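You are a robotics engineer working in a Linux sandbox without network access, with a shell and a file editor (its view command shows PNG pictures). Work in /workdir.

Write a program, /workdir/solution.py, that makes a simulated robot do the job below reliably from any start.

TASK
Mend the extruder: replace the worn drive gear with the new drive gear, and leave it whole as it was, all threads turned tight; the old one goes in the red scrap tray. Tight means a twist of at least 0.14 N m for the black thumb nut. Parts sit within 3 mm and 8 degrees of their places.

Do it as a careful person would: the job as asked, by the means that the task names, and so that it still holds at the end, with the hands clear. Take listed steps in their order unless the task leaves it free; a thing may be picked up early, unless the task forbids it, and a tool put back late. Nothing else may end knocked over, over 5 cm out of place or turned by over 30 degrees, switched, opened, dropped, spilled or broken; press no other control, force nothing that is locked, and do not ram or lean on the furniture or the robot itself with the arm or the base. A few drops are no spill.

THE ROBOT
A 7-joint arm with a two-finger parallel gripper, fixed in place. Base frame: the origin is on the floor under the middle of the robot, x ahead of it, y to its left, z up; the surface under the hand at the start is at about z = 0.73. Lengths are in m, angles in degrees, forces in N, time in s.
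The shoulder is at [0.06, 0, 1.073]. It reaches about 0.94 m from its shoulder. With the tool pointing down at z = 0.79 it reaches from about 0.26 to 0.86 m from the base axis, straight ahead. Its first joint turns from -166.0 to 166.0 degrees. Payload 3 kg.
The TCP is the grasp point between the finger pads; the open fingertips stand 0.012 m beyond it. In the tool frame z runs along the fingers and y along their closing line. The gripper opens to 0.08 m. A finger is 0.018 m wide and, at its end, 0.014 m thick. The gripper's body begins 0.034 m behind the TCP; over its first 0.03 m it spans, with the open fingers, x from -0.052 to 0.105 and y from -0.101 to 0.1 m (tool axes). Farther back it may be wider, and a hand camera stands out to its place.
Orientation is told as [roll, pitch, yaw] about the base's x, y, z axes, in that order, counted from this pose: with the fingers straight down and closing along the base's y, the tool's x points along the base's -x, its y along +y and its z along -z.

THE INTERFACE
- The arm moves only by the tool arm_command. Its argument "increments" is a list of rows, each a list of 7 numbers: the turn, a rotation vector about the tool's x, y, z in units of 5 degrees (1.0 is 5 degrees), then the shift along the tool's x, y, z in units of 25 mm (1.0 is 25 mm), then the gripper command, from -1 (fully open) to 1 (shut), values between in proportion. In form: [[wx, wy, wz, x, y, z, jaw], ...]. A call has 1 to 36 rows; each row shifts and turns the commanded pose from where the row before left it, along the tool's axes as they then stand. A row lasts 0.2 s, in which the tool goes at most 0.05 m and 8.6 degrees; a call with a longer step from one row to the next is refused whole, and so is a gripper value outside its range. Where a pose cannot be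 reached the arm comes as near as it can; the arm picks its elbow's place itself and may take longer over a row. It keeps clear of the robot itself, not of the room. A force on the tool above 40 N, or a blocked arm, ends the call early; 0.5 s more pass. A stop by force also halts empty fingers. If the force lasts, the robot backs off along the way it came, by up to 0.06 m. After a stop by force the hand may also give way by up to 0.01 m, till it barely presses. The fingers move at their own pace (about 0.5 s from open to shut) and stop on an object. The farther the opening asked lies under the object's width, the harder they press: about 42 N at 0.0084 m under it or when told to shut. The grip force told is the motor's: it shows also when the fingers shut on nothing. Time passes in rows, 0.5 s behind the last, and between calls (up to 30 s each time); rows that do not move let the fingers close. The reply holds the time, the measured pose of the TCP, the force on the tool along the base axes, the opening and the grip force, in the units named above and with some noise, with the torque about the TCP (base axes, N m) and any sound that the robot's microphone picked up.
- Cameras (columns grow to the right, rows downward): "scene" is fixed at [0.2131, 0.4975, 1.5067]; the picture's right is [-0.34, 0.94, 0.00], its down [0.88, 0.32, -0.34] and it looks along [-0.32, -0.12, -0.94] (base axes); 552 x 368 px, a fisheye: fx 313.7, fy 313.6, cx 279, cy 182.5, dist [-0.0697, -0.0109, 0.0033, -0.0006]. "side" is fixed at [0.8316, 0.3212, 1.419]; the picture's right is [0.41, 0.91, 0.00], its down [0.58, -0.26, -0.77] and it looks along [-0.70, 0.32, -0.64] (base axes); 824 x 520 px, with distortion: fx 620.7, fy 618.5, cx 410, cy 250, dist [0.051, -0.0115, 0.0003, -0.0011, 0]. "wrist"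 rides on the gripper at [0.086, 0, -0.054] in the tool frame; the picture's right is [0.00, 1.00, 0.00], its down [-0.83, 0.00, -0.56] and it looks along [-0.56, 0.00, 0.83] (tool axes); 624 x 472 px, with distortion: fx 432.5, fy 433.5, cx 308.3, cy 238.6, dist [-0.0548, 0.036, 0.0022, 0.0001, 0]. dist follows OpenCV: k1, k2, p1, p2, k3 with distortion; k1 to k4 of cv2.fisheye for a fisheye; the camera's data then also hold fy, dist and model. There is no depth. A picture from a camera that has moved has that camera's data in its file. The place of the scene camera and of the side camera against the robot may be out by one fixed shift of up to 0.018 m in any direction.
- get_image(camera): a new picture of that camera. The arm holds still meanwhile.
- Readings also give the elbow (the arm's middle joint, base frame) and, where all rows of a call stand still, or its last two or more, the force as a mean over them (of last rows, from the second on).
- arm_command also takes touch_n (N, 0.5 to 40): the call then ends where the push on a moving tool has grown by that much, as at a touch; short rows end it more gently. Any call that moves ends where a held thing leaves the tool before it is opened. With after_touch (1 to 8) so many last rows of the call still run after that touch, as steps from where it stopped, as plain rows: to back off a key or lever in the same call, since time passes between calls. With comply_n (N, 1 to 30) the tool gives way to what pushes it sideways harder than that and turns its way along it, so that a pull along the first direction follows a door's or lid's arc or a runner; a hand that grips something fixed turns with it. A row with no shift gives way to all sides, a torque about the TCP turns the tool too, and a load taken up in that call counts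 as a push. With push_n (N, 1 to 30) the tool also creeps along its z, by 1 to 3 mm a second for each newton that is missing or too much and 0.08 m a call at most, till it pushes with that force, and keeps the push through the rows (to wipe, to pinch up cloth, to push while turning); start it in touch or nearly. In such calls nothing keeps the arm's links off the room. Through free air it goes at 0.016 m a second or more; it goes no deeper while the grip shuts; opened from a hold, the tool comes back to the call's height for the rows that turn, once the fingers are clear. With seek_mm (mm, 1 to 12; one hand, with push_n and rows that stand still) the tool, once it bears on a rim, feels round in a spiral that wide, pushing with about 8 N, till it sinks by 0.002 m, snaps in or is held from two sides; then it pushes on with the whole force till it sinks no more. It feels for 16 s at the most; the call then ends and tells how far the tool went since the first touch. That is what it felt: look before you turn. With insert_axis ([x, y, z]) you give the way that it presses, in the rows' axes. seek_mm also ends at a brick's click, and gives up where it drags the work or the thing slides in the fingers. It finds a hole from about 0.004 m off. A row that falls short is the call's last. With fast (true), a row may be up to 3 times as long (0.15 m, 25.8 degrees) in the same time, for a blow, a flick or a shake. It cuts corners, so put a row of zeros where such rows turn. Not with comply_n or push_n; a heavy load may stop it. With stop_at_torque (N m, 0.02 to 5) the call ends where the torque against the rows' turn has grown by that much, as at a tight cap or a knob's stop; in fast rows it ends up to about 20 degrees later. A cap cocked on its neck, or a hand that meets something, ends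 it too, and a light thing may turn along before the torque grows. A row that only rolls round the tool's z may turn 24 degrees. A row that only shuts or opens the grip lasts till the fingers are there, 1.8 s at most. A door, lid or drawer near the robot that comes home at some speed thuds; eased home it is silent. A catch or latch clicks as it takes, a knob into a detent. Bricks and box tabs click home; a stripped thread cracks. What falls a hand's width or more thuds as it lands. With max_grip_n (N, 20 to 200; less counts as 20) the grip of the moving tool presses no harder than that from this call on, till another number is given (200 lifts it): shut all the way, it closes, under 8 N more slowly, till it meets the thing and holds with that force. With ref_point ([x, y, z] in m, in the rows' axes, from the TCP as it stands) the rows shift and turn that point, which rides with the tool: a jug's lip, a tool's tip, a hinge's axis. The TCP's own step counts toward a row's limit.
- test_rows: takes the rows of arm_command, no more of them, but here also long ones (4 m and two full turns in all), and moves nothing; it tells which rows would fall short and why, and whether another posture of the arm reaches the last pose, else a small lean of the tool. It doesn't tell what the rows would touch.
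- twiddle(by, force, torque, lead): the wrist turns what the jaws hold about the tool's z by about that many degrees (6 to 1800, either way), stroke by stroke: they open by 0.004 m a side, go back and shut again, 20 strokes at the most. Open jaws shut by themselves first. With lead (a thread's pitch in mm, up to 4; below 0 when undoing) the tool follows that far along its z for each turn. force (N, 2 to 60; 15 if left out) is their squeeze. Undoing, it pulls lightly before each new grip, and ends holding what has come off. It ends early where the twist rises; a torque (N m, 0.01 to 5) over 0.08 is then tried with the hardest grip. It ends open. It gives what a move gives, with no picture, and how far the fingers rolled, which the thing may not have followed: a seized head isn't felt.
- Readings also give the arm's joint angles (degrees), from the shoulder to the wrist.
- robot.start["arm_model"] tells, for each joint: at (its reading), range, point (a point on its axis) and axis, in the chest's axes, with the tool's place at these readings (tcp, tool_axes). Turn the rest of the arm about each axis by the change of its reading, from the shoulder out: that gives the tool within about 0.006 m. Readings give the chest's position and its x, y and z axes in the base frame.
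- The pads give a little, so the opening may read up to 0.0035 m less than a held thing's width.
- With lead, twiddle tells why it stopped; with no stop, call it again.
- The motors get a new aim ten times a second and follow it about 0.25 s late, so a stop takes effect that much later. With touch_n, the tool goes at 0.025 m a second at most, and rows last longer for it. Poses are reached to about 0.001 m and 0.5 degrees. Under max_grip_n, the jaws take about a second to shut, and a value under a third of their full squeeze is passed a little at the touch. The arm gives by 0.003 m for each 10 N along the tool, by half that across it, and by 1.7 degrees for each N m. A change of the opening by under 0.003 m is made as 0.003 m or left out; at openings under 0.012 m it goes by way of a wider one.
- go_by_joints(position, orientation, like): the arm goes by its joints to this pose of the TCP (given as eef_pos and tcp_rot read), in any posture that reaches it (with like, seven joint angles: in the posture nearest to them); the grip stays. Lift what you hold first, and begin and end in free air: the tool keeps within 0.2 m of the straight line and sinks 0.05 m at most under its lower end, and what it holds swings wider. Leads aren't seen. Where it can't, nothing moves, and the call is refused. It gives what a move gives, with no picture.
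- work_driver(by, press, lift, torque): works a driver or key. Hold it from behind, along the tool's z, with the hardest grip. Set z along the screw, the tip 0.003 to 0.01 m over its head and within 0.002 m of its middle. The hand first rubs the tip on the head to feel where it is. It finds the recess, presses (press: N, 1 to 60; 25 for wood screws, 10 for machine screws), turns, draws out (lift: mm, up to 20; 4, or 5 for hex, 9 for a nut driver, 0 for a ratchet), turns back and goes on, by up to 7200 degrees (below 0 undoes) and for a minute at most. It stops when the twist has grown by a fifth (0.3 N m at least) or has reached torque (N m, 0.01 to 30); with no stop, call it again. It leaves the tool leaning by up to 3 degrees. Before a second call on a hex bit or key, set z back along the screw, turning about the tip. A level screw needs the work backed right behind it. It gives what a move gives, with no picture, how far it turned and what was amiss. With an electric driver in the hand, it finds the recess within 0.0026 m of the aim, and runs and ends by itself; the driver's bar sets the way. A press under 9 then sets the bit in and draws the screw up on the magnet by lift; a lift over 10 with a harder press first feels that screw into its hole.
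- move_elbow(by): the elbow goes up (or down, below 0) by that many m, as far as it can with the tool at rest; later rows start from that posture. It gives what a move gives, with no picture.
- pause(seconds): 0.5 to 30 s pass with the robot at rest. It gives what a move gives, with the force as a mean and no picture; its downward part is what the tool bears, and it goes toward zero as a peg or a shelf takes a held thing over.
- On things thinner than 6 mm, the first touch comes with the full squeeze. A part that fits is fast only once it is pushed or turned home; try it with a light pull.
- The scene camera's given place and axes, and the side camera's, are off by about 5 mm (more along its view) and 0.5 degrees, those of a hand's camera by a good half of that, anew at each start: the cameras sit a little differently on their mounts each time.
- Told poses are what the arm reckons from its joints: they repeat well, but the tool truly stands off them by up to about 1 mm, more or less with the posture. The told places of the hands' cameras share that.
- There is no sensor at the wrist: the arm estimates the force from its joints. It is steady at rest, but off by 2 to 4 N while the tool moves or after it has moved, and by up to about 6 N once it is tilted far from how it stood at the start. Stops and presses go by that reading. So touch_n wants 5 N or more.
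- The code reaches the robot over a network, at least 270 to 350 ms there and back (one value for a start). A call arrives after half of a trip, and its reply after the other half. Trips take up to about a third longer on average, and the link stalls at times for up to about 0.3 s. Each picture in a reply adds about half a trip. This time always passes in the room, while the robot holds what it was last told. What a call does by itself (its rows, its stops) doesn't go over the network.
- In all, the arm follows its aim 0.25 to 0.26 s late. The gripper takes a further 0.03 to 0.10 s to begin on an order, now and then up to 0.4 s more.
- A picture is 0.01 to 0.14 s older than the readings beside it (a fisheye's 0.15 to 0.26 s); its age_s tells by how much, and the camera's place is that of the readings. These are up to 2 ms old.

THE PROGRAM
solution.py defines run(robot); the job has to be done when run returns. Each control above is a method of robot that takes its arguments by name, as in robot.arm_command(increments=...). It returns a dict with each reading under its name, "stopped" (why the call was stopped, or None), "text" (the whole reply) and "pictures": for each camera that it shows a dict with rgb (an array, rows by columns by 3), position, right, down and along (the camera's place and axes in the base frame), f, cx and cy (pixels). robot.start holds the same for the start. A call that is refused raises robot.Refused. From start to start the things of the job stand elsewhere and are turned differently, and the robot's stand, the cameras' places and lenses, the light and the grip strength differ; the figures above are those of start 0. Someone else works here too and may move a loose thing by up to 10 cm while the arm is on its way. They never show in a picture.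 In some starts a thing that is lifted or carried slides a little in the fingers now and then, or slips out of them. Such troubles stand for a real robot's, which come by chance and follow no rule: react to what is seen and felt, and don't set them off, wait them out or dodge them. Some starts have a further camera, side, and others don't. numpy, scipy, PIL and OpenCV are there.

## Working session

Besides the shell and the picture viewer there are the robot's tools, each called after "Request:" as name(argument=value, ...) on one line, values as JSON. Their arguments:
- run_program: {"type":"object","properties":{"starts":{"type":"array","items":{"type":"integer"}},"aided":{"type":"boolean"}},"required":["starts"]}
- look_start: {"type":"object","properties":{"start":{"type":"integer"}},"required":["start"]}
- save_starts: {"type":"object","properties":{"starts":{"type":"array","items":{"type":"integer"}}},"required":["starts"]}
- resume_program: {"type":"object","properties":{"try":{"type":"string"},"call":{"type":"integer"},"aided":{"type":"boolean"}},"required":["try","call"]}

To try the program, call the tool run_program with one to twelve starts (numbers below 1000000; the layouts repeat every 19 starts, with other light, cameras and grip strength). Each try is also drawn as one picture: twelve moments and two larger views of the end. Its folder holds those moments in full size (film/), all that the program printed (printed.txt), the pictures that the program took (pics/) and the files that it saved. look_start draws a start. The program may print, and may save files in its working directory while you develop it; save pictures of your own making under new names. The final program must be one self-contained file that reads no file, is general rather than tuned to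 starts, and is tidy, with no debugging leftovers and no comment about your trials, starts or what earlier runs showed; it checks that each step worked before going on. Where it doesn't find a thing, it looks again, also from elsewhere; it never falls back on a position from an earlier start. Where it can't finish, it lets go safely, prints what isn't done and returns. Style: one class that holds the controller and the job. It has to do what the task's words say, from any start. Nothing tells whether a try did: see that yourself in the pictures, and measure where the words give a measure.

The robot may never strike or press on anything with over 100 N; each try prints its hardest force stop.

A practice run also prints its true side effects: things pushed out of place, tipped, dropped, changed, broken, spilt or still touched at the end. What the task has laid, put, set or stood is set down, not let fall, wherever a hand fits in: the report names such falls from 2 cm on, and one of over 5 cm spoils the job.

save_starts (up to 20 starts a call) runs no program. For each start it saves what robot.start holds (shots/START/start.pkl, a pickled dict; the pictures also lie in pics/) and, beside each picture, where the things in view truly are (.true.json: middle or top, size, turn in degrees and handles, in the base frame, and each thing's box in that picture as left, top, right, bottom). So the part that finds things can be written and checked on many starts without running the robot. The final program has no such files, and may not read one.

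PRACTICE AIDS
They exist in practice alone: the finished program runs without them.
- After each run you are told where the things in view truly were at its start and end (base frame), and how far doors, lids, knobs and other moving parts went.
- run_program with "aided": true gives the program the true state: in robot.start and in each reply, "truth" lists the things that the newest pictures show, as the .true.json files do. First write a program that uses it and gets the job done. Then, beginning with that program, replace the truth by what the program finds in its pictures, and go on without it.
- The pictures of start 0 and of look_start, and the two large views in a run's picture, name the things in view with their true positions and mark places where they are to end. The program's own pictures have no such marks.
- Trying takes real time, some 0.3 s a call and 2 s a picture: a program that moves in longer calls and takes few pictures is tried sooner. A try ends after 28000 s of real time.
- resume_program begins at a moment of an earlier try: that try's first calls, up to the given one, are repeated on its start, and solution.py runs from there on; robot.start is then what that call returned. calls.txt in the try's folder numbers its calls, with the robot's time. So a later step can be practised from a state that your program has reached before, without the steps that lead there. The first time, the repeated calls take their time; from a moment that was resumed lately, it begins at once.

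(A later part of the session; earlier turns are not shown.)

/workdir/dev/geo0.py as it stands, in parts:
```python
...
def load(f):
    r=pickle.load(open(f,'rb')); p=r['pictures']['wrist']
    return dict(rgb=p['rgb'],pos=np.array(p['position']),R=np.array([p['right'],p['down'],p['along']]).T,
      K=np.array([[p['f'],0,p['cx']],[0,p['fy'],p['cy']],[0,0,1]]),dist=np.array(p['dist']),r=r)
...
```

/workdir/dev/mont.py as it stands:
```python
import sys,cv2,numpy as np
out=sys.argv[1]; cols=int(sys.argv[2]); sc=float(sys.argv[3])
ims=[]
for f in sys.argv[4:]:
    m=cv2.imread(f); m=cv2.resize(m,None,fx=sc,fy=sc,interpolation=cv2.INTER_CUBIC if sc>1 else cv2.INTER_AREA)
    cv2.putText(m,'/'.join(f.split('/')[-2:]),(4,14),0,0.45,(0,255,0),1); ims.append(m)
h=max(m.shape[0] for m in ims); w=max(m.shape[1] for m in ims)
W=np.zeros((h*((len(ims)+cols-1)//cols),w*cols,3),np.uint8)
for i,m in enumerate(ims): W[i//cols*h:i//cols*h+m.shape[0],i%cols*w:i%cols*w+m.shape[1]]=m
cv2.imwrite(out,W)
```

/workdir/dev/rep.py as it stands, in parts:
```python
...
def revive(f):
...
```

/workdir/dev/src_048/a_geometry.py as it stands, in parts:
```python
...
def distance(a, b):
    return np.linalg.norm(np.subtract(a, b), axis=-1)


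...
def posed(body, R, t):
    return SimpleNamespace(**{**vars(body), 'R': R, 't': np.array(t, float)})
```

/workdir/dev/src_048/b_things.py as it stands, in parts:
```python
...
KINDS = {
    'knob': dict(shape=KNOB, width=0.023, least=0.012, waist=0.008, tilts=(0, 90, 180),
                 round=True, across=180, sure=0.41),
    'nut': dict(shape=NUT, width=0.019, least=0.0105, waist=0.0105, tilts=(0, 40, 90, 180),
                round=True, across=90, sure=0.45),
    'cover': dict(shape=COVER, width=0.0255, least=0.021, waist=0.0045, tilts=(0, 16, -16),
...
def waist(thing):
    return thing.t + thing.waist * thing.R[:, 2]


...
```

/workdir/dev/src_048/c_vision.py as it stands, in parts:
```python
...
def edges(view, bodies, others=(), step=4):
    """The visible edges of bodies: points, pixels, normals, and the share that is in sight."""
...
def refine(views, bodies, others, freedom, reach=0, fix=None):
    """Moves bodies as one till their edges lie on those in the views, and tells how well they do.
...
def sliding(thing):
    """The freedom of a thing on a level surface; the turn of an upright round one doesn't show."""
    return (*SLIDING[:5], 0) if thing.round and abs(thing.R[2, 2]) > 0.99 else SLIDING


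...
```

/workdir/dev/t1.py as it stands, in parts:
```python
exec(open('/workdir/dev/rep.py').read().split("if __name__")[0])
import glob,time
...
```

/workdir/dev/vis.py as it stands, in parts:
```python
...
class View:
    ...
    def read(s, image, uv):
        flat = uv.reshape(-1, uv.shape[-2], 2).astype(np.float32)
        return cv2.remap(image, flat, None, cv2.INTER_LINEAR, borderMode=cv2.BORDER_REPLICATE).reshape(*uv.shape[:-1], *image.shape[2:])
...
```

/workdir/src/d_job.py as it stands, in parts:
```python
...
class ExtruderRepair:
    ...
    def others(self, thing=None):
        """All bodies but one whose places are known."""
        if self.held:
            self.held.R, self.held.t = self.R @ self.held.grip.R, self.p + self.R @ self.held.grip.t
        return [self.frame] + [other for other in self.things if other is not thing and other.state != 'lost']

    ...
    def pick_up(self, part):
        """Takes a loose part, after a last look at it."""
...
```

View /workdir/dev/m_2017.png

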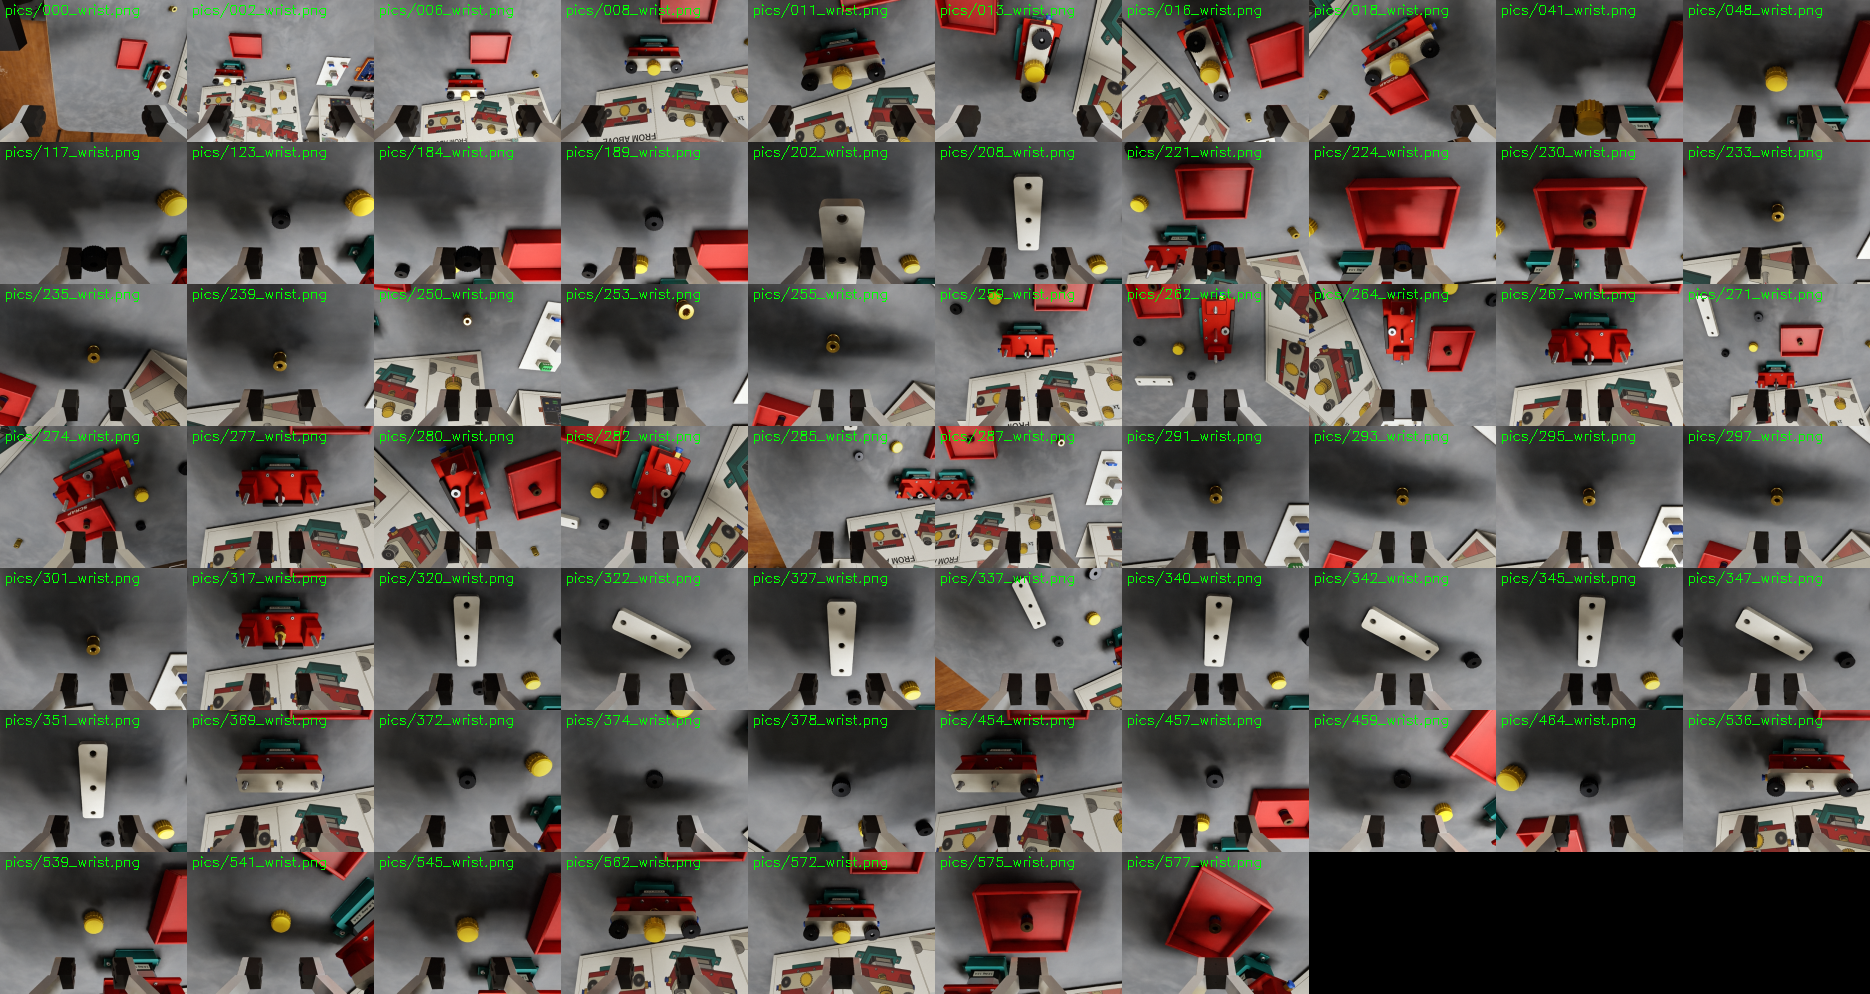

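View /workdir/dev/m_2022.png

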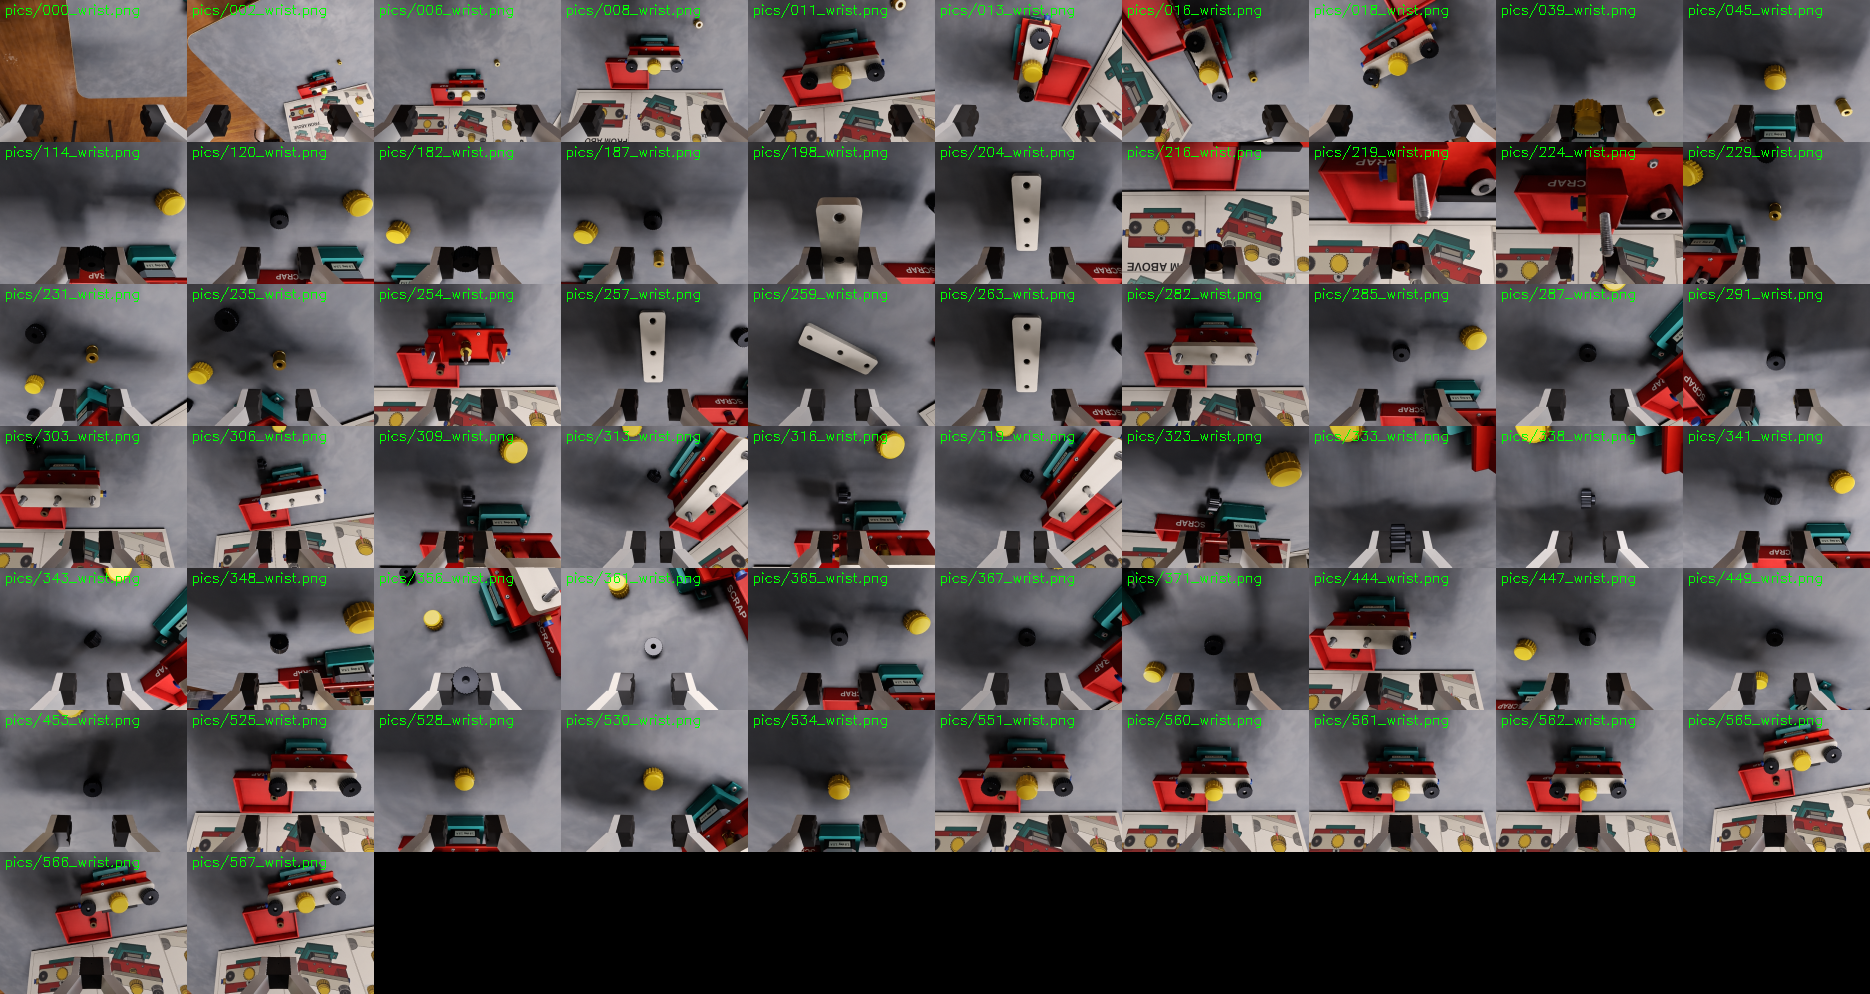

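View /workdir/dev/m_2014.png

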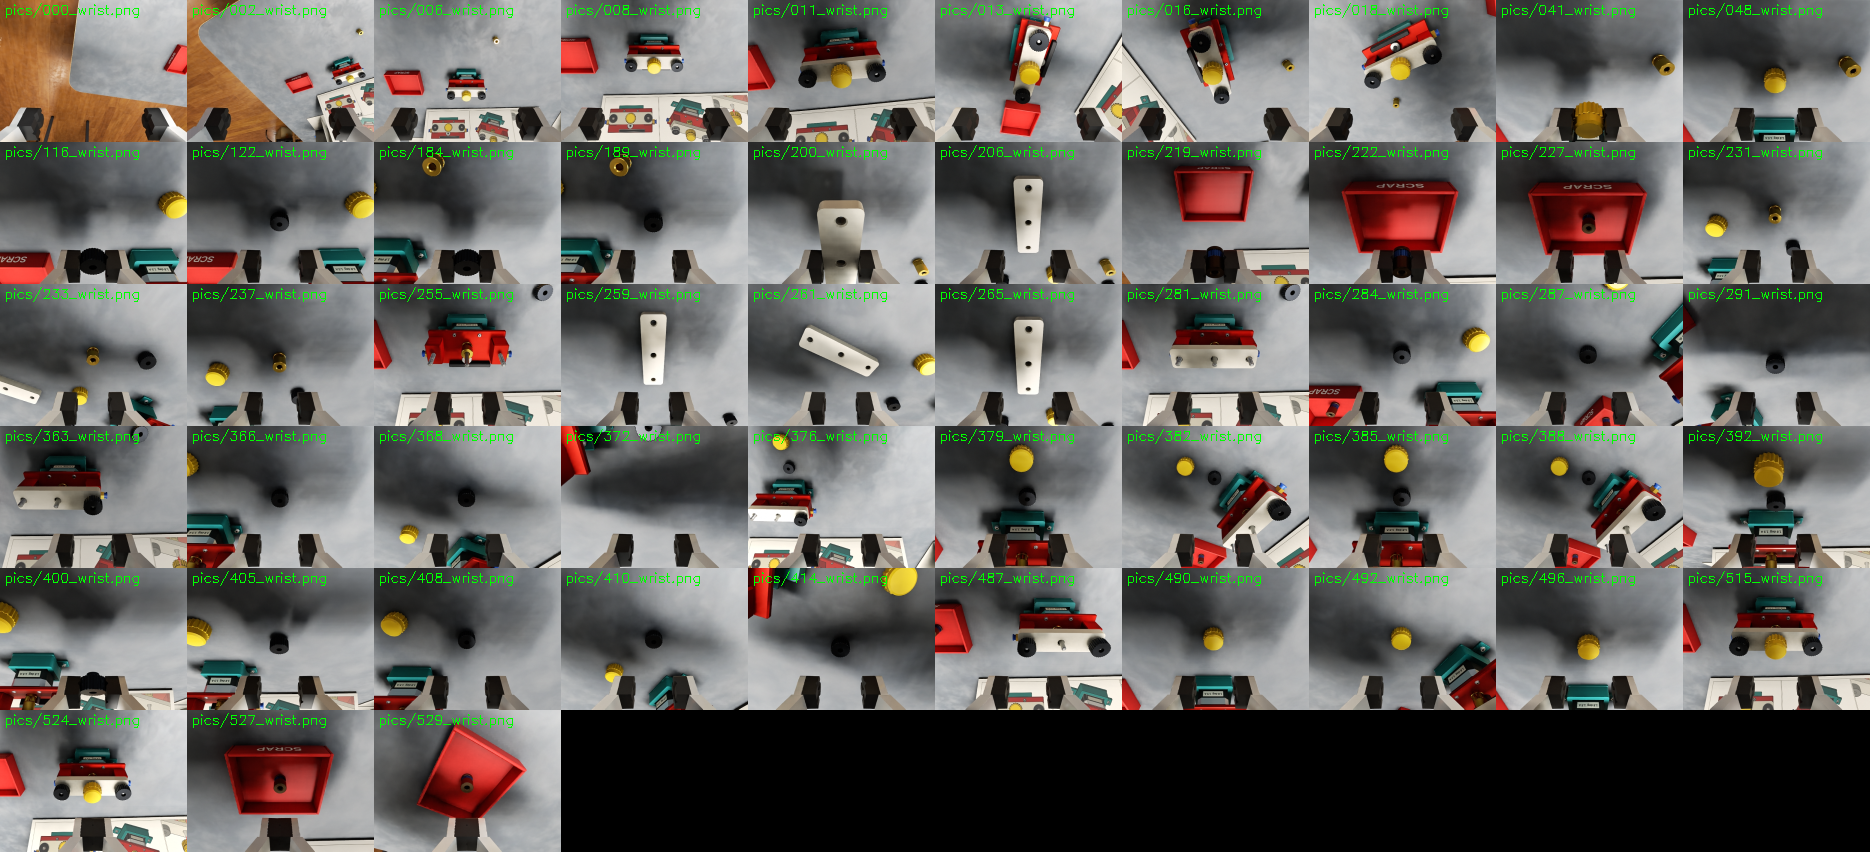

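View /workdir/dev/m_2018.png

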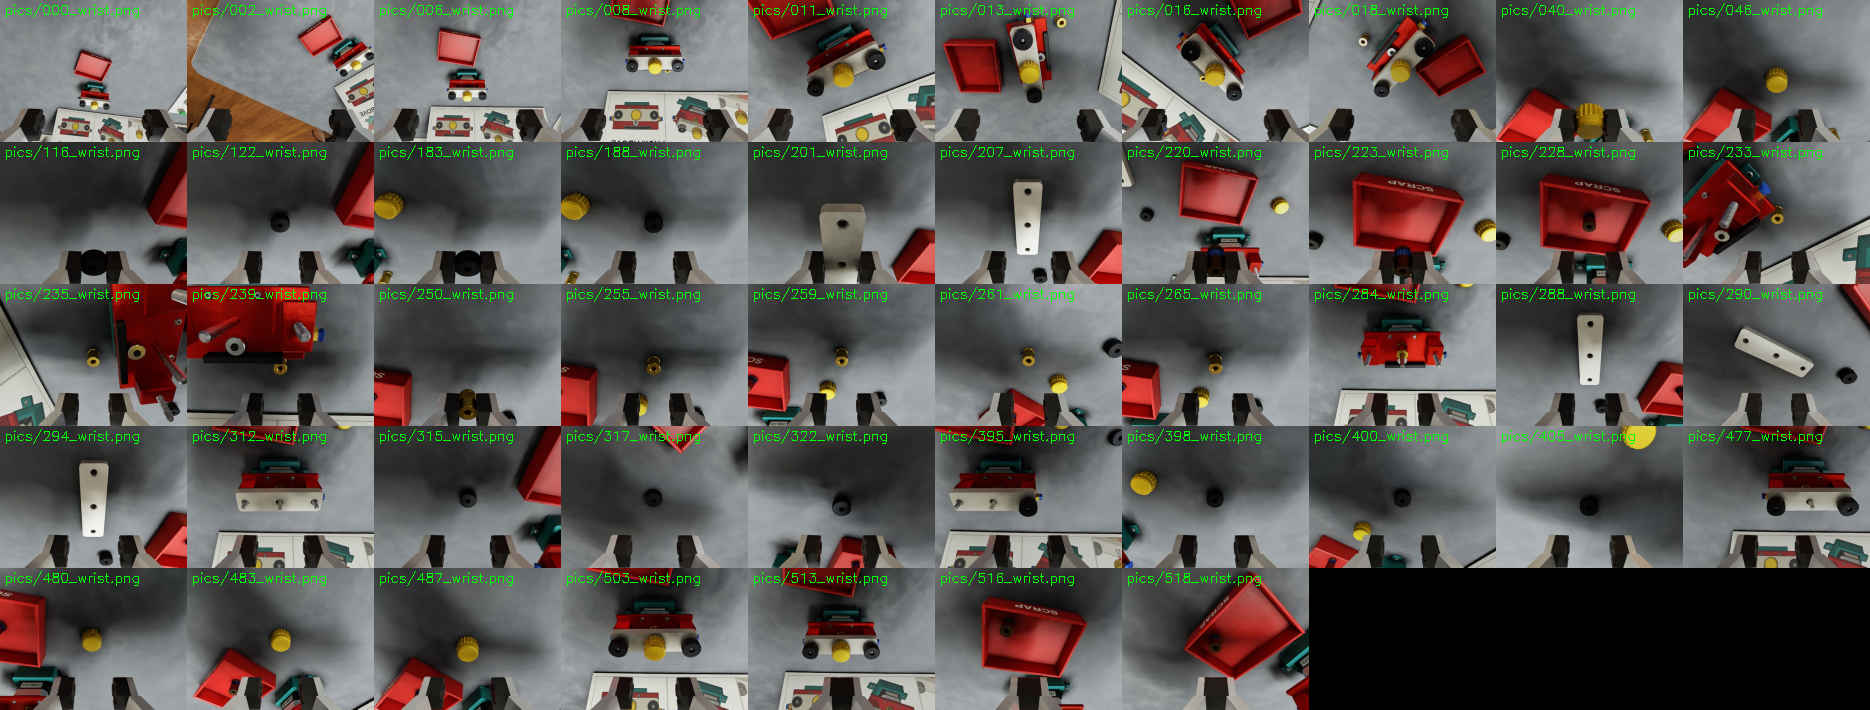

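View /workdir/dev/m_2025.png

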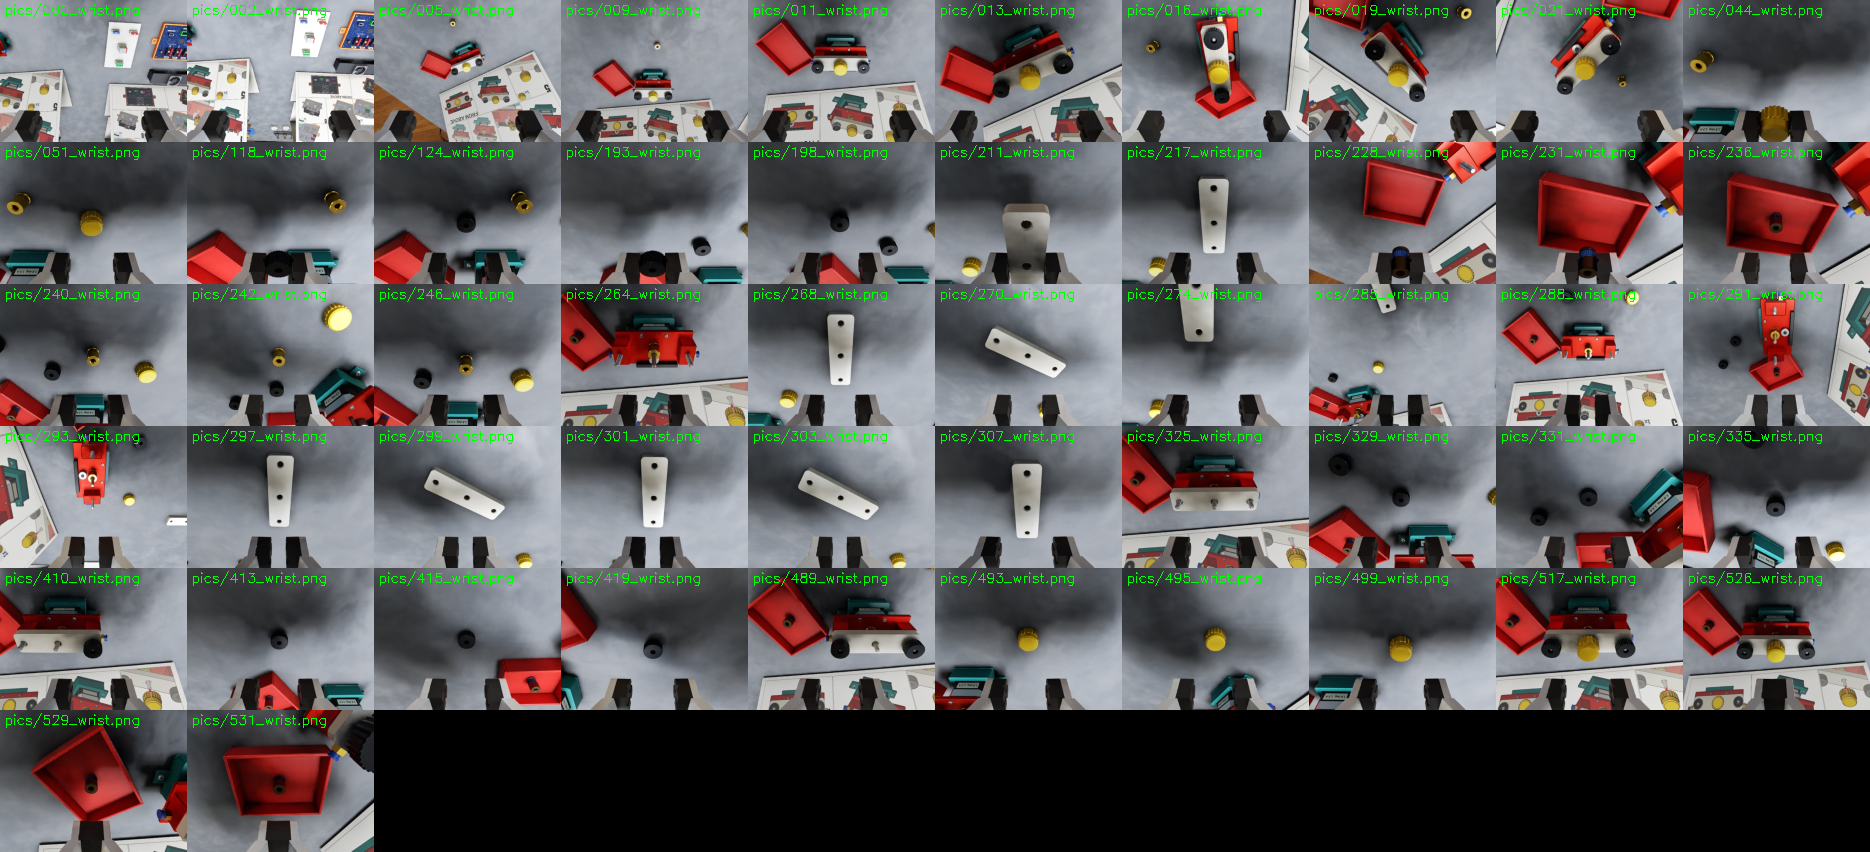

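```bash
cd /workdir && grep -n "def pick_up" -A32 src/d_job.py; grep -n "def track" -A22 src/d_job.py; sed -n 589,605p src/d_job.py; python - <<'EOF'
import json
for n in (268,270,274,285,297,307):
    j=json.load(open(f'/workdir/runs/057_start2025/pics/{n}_wrist.json')); print(n, j.get('position'))
EOF
grep -n get_image runs/057_start2025/calls.txt | sed -n 24,28p; sed -n 248,260p runs/057_start2025/calls.txt; python dev/mont.py dev/a.png 4 0.6 runs/057_start2018/pics/{228,259,288,322,480,483,487,516}_wrist.png
```

```text
715:    def pick_up(self, part):
716-        """Takes a loose part, after a last look at it."""
717-        self.inspect(part)
718-        if part.state != 'loose':
719-            return False
720-        grip, opening = self.plan_grip(part)
721-        if not grip:
722-            self.make_room(part)
723-            return False
724-        self.jaws(opening)
725-        before = posed(part, part.R, part.t)
726-        if not self.travel(backed_off(grip)):
727-            return False
728-        self.look()
729-        if part.state != 'loose':
730-            self.shunned.append(grip)
731-            return False
732-        if distance(waist(before), waist(part)) > 0.004 or angle_between(before.R, part.R) > 8:
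733-            return False
734-        yaw = grip.yaw + wrap(bearing(part.R) - bearing(before.R))
735-        if not self.grasp(part, grip_pose(part, yaw, grip.pitch, grip.aside)):
736-            return False
737-        self.move(backed_off(grip), 0.012)
738-        return self.holds()
739-
740-    def putting_pose(self, place, yaw, pitch):
741-        """The pose at which the held part, or else a fingertip, touches a surface at this place."""
742-        part, R = self.held, tool_axes(yaw, pitch)
743-        carried = posed(part, R @ part.grip.R, R @ part.grip.t)
744-        return pose(place - np.r_[waist(carried)[:2], min(underside(carried), -tip_depth(pitch))], yaw, pitch)
745-
746-    def lay_flat(self):
747-        """Leans a part that is held on edge to the roomier side and lets it down on its face."""
365:    def track(self, view, thing):
366-        """Refits a thing that is in sight, or finds it gone."""
367-        others, found = self.others(thing), posed(thing, thing.R, thing.t)
368-        if edges(view, [thing], others).share < 0.8:
369-            return
370-        score = refine([view], [found], others, sliding(thing), 8)
371-        # Glare can wash a colour out, so a very good outline is enough.
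372-        if score > thing.sure + 0.07 or score > thing.sure - 0.07 and coloured([view], found, others):
373-            thing.R, thing.t = found.R, found.t
374-        else:
375-            thing.state = 'lost'
376-
377-    def strange(self, view):
378-        """The pixels on the bench that show something and that no known thing accounts for."""
379-        known = [SimpleNamespace(shape=TRAY[:-1], R=body.R, t=body.t) if body is self.tray else bulk(body)
380-                 for body in self.others()]
381-        pixels = np.stack(np.meshgrid(*map(np.arange, view.soft.shape[1::-1])), -1)
382-        unexplained = ~silhouette(view, known, 4) & self.on_bench(unproject(view, pixels, self.frame.t[2]))
383-        if self.held:
384-            unexplained &= ~silhouette(view, [self.held], 35)
385-        marked = cv2.morphologyEx(busy(view).astype(np.uint8), cv2.MORPH_CLOSE, np.ones((7, 7))) > 0
386-        # Shadows have soft edges, things have sharp ones.
387-        marked &= ndimage.binary_dilation(busy(view, 0.07) & unexplained, iterations=8) & unexplained
    def grasp(self, part, grip):
        """Comes in along the fingers from nearby and shuts them on a part."""
        if not self.settle(backed_off(grip, 0.024)):
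            return False
        if not any(self.move(grip, step, touch_n=8) for step in (0.005, 0.002)) and distance(self.p, grip.p) > 0.003:
            self.shunned.append(grip)
            self.move(backed_off(grip), 0.01)
            return False
        self.jaws(0.)
        offset = (part.t - self.p) @ self.R
        offset[1] -= (waist(part) - self.p) @ self.R[:, 1]
        square = abs(self.width - part.width) < 0.003 and abs(part.R[:, 2] @ self.R[:, 1]) < 0.3
        part.grip = SimpleNamespace(R=self.R.T @ part.R, t=offset, least=min(part.least, grip.span - 0.004),
                                    tilt=wrap(tilt(part, grip.yaw) - grip.pitch) if square else 90.)
        self.held, part.state = part, 'held'
        return self.holds()

268 [0.3423, -0.1286, 0.8634]
270 [0.3885, -0.055, 0.8632]
274 [0.3425, -0.1285, 0.8471]
285 [0.3475, -0.1034, 0.9636]
297 [0.2665, -0.1384, 0.864]
307 [0.2654, -0.1362, 0.8468]
227:227 422.6 s get_image
229:229 425.9 s get_image
233:233 432.8 s get_image
243:243 446.9 s get_image
246:246 451.6 s get_image
248 457.2 s arm_command
249 457.5 s get_image
250 463.9 s arm_command
251 464.3 s get_image
252 468.6 s arm_command
253 470.6 s arm_command
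254 470.9 s get_image
255 473.9 s arm_command
256 474.2 s get_image
257 478.2 s arm_command
258 478.6 s get_image
259 481.5 s arm_command
260 481.9 s get_image
```

View /workdir/dev/a.png

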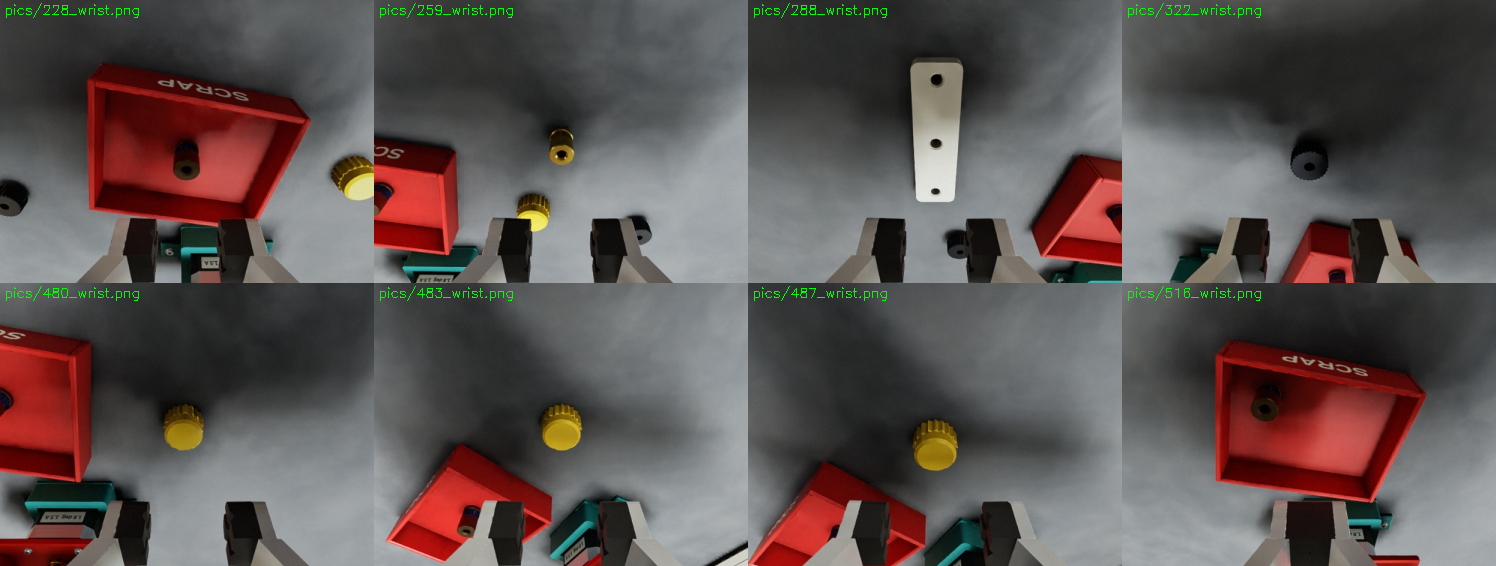

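```bash
cd /workdir && cat dev/rep.py; grep -n "^def edges" -A32 src/c_vision.py; grep -n "^def make_view" -A28 src/c_vision.py; grep -n "def look" -A14 src/d_job.py; ls runs/043_start120/*.pkl | head -50 | xargs -n1 basename | tr '\n' ' '
```

```text
# replay helper: rebuild the controller's state from a saved picture
import pickle,glob,numpy as np,cv2,os,time,sys
for _f in sorted(glob.glob('/workdir/src/[a-d]_*.py')): exec(compile(open(_f).read(),_f,'exec'))
exec('\n'.join(open('/workdir/dev/data.py').read().split('\n')[2:]))
def revive(f):
    d=load(f); j=ExtruderRepair.__new__(ExtruderRepair); st=dict(d['state'])
    bench=np.unpackbits(st.pop('bench'))[:CELLS*CELLS].reshape(CELLS,CELLS)>0; o=st.pop('origin')
    vars(j).update(st); j.bench=bench; j.bare=bench.copy()
    for th in j.things:
        vars(th).update(KINDS[th.kind]); th.cloud=surface(posed(th,np.eye(3),np.zeros(3)))
    j.frame.shape=FRAME
    j.cells=None if o is None else o+np.stack(np.meshgrid(np.arange(CELLS)*CELL,np.arange(CELLS)*CELL,[0],indexing='ij'),-1)[:,:,0]
    j.reading=dict(eef_pos=d['p'],tcp_rot=Rotation.from_matrix(d['R']@DOWN).as_euler('xyz',degrees=True),time=0,gripper_width=0.02)
    return j,make_view(d['pic'],j.fix),d
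def overlay(j,v,d,sc=1,strange=True):
    uv=[(edges(v,[b],[o for o in j.others() if o is not b]).pixels,(0,255,0)) for b in j.others()]
    m=draw(v,uv,sc,text=os.path.basename(d['f'])[:-4],r=12)
    if strange and j.cells is not None:
        s=np.zeros(v.rgb.shape[:2],np.uint8); s[:CLEAR_ROWS]=j.strange(v); s=cv2.resize(s,m.shape[1::-1])
        m[s>0]=m[s>0]*0.5+np.array([127,0,127])
    return m
if __name__=='__main__':
    mont([overlay(*revive(f),sc=float(sys.argv[2])) for f in sys.argv[3:]],int(sys.argv[1]))
66:def edges(view, bodies, others=(), step=4):
67-    """The visible edges of bodies: points, pixels, normals, and the share that is in sight."""
68-    points, ways = [], []
69-    for body in bodies:
70-        p, w = outline(body.shape, (view.eye - body.t) @ body.R, step * distance(view.eye, body.t) / view.focus[0])
71-        points.append(p @ body.R.T + body.t)
72-        ways.append(w @ body.R.T)
73-    points, ways = np.vstack(points), np.vstack(ways)
74-    front = unhidden(view, points, bodies, -0.0002)
75-    points, ways = points[front], ways[front]
76-    pixels = project(view, points)
77-    run = project(view, points + 0.001 * ways) - pixels
78-    normals = run[:, ::-1] * [1, -1] / np.maximum(distance(run, 0), 1e-9)[:, None]
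79-    seen = framed(view, pixels) & unhidden(view, points, others)
80-    return SimpleNamespace(points=points[seen], pixels=pixels[seen], normals=normals[seen], share=seen.mean())
81-
82-
83-def match(view, found, reach):
84-    """The best shift of these edges within reach (px), and how well they then lie on the picture's."""
85-    total = np.zeros((2 * reach + 1, 2 * reach + 1), np.float32)
86-    sectors = np.round(heading(found.normals.T) * SECTORS / 180).astype(int) % SECTORS
87-    for (u, v), sector in zip(np.round(found.pixels).astype(int) - reach, sectors):
88-        patch = view.sectors[sector][max(v, 0):v + 2 * reach + 1, max(u, 0):u + 2 * reach + 1]
89-        total[max(-v, 0):, max(-u, 0):][:patch.shape[0], :patch.shape[1]] += patch
90-    v, u = np.unravel_index(total.argmax(), total.shape)
91-    return np.array([u, v], float) - reach, total[v, u] / max(len(sectors), 12)
92-
93-
94-def nearest_edges(view, pixels, normals, reach):
95-    """How far along each normal the likeliest edge lies, and how clear it is."""
96-    steps = np.arange(-reach - 0.5, reach + 0.6, 0.5)
97-    probes = (pixels[:, None] + normals[:, None] * steps[:, None]).astype(np.float32)
98-    tensor = cv2.remap(view.tensor, probes, None, cv2.INTER_LINEAR, borderMode=cv2.BORDER_REPLICATE)
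10:def make_view(picture, fix):
11-    """A picture without distortion, with its edges sorted by direction."""
12-    K = np.array([[picture['f'], 0, picture['cx']], [0, picture.get('fy', picture['f']), picture['cy']], [0, 0, 1]])
13-    rgb = cv2.undistort(np.ascontiguousarray(picture['rgb']), K, np.array(picture.get('dist', np.zeros(5)), float))
14-    soft = cv2.GaussianBlur(rgb.astype(np.float32), (0, 0), 0.9)[:CLEAR_ROWS]
15-    tone = np.log(soft + 30)
16-    gx, gy = (cv2.Sobel(tone, cv2.CV_32F, dx, 1 - dx, scale=1 / 8) for dx in (1, 0))
17-    tensor = np.dstack([(gx * gx).mean(2), (gx * gy).mean(2), (gy * gy).mean(2)])
18-    angles = np.arange(SECTORS, dtype=np.float32) * np.float32(np.pi / SECTORS)
19-    sectors = [cv2.GaussianBlur(clarity(strength(tensor, np.cos(a), np.sin(a))), (0, 0), 0.8) for a in angles]
20-    view = SimpleNamespace(
21-        rgb=rgb, soft=soft, tensor=tensor, sectors=sectors, focus=np.diag(K)[:2], middle=K[:2, 2],
22-        axes=np.array([picture['right'], picture['down'], picture['along']], float).T,
23-        position=np.array(picture['position'], float))
24-    remount(view, fix)
25-    return view
26-
27-
28-def remount(view, fix):
29-    """Corrects a view for the camera's shift and turn on its mount."""
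30-    view.R = view.axes @ Rotation.from_rotvec(fix[3:]).as_matrix()
31-    view.eye = view.position + view.axes @ fix[:3]
32-
33-
34-def strength(tensor, nx, ny):
35-    """The contrast across the normal (nx, ny), less some of that along the edge."""
36-    across = tensor[..., 0] * nx * nx + 2 * tensor[..., 1] * nx * ny + tensor[..., 2] * ny * ny
37-    return np.sqrt(np.maximum(across, 0)) - 0.7 * np.sqrt(np.maximum(tensor[..., 0] + tensor[..., 2] - across, 0))
38-
354:    def look(self):
355-        """Takes a picture and brings the places of the loose things up to date."""
356-        view = self.picture()
357-        for thing in self.things:
358-            if thing.state == 'loose':
359-                self.track(view, thing)
360-        for thing in self.things:
361-            if thing.state == 'lost':
362-                self.discover(view, thing)
363-        return view
364-
365-    def track(self, view, thing):
366-        """Refits a thing that is in sight, or finds it gone."""
367-        others, found = self.others(thing), posed(thing, thing.R, thing.t)
368-        if edges(view, [thing], others).share < 0.8:
v000_survey-find_extruder.pkl v001_survey-find_extruder.pkl v002_survey.pkl v003_survey.pkl v004_survey.pkl v005_survey.pkl v006_survey.pkl v007_remove-park.pkl v008_remove-park-put.pkl v009_remove-park.pkl v010_remove-park-put.pkl v011_remove-park.pkl v012_remove-park-put.pkl v013_remove-park.pkl v014_remove-park-put.pkl v015_discard-scrap.pkl v016_discard-scrap.pkl v017_discard-scrap-put.pkl v018_install-pick_up-inspect.pkl v019_install-pick_up-inspect.pkl v020_install-pick_up.pkl v021_install-mount-check_stud.pkl v022_install-pick_up-inspect.pkl v023_install-pick_up-inspect.pkl v024_install-pick_up.pkl v025_install-mount-check_stud.pkl v026_install-pick_up-inspect.pkl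 v027_install-pick_up-inspect.pkl v028_install-pick_up.pkl v029_install-mount-check_stud.pkl v030_install-pick_up-inspect.pkl v031_install-pick_up-inspect.pkl v032_install-pick_up.pkl v033_install-mount-check_stud.pkl v034_install-pick_up-inspect.pkl v035_install-pick_up-inspect.pkl v036_install-pick_up.pkl v037_install-mount-check_stud.pkl v038_check.pkl v039_check-inspect.pkl v040_check-inspect.pkl 
```

```bash
cd /workdir && export OMP_NUM_THREADS=1 && cat > dev/t25.py <<'EOF'
exec(open('/workdir/dev/rep.py').read().split("if __name__")[0])
import collections
rows=collections.defaultdict(list)
for f in sorted(glob.glob('runs/04[0345]_*/v*-pick_up.pkl')):
    try: j,v,d=revive(f)
    except Exception as e: continue
    tcp=d['p']+0.05*d['R'][:,2]
    loose=[t for t in j.things if t.state=='loose' and t.kind!='tray']
    if not loose: continue
    th=min(loose,key=lambda t:distance(waist(t),tcp))
    o=j.others(th); sh=edges(v,[th],o).share
    found=posed(th,th.R,th.t); sc=refine([v],[found],o,sliding(th),8) if sh>0.1 else 0
    rows[th.kind].append((round(sh,2),round(float(sc),2),round(1000*float(distance(found.t,th.t)),1),f.split('/')[1][4:]+f.split('/')[2][:4]))
for k,r in rows.items():
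    r.sort(); print(k,KINDS[k]['sure'],len(r),'below .8:',sum(x[0]<0.8 for x in r)); print('  ',[tuple(map(str,x[:3])) for x in r[:40] if x[0]<0.85])
EOF
python dev/t25.py | tr -d "'"
```

```text
gear 0.45 81 below .8: 5
   [(0.18, 0.64, 0.3), (0.35, 0.68, 0.3), (0.41, 0.55, 0.5), (0.43, 0.58, 0.3), (0.62, 0.65, 0.5)]
cover 0.45 59 below .8: 54
   [(0.69, 0.6, 1.4), (0.72, 0.8, 0.0), (0.72, 0.8, 0.1), (0.72, 0.8, 0.2), (0.72, 0.8, 0.3), (0.72, 0.81, 0.2), (0.72, 0.81, 0.2), (0.72, 0.81, 0.2), (0.72, 0.81, 0.5), (0.72, 0.82, 0.2), (0.73, 0.8, 0.2), (0.73, 0.8, 0.2), (0.73, 0.81, 0.1), (0.73, 0.81, 0.2), (0.73, 0.81, 0.4), (0.73, 0.81, 0.4), (0.73, 0.82, 0.2), (0.74, 0.83, 0.2), (0.75, 0.77, 0.3), (0.75, 0.78, 0.4), (0.75, 0.79, 0.1), (0.75, 0.82, 0.4), (0.75, 0.83, 0.1), (0.75, 0.89, 0.2), (0.76, 0.78, 0.4), (0.76, 0.78, 0.4), (0.76, 0.79, 0.3), (0.76, 0.79, 0.4), (0.76, 0.8, 0.3), (0.76, 0.81, 0.1), (0.76, 0.82, 0.2), (0.76, 0.83, 0.3), (0.76, 0.88, 0.6), (0.77, 0.05, 2.2), (0.77, 0.79, 0.2), (0.77, 0.81, 0.2), (0.77, 0.83, 0.2), (0.77, 0.87, 0.3), (0.78, 0.82, 0.2), (0.78, 0.82, 0.4)]
nut 0.45 110 below .8: 2
   [(0.0, 0.0, 0.0), (0.65, 0.78, 1.0)]
knob 0.41 43 below .8: 1
   [(0.14, 0.68, 0.2)]
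```

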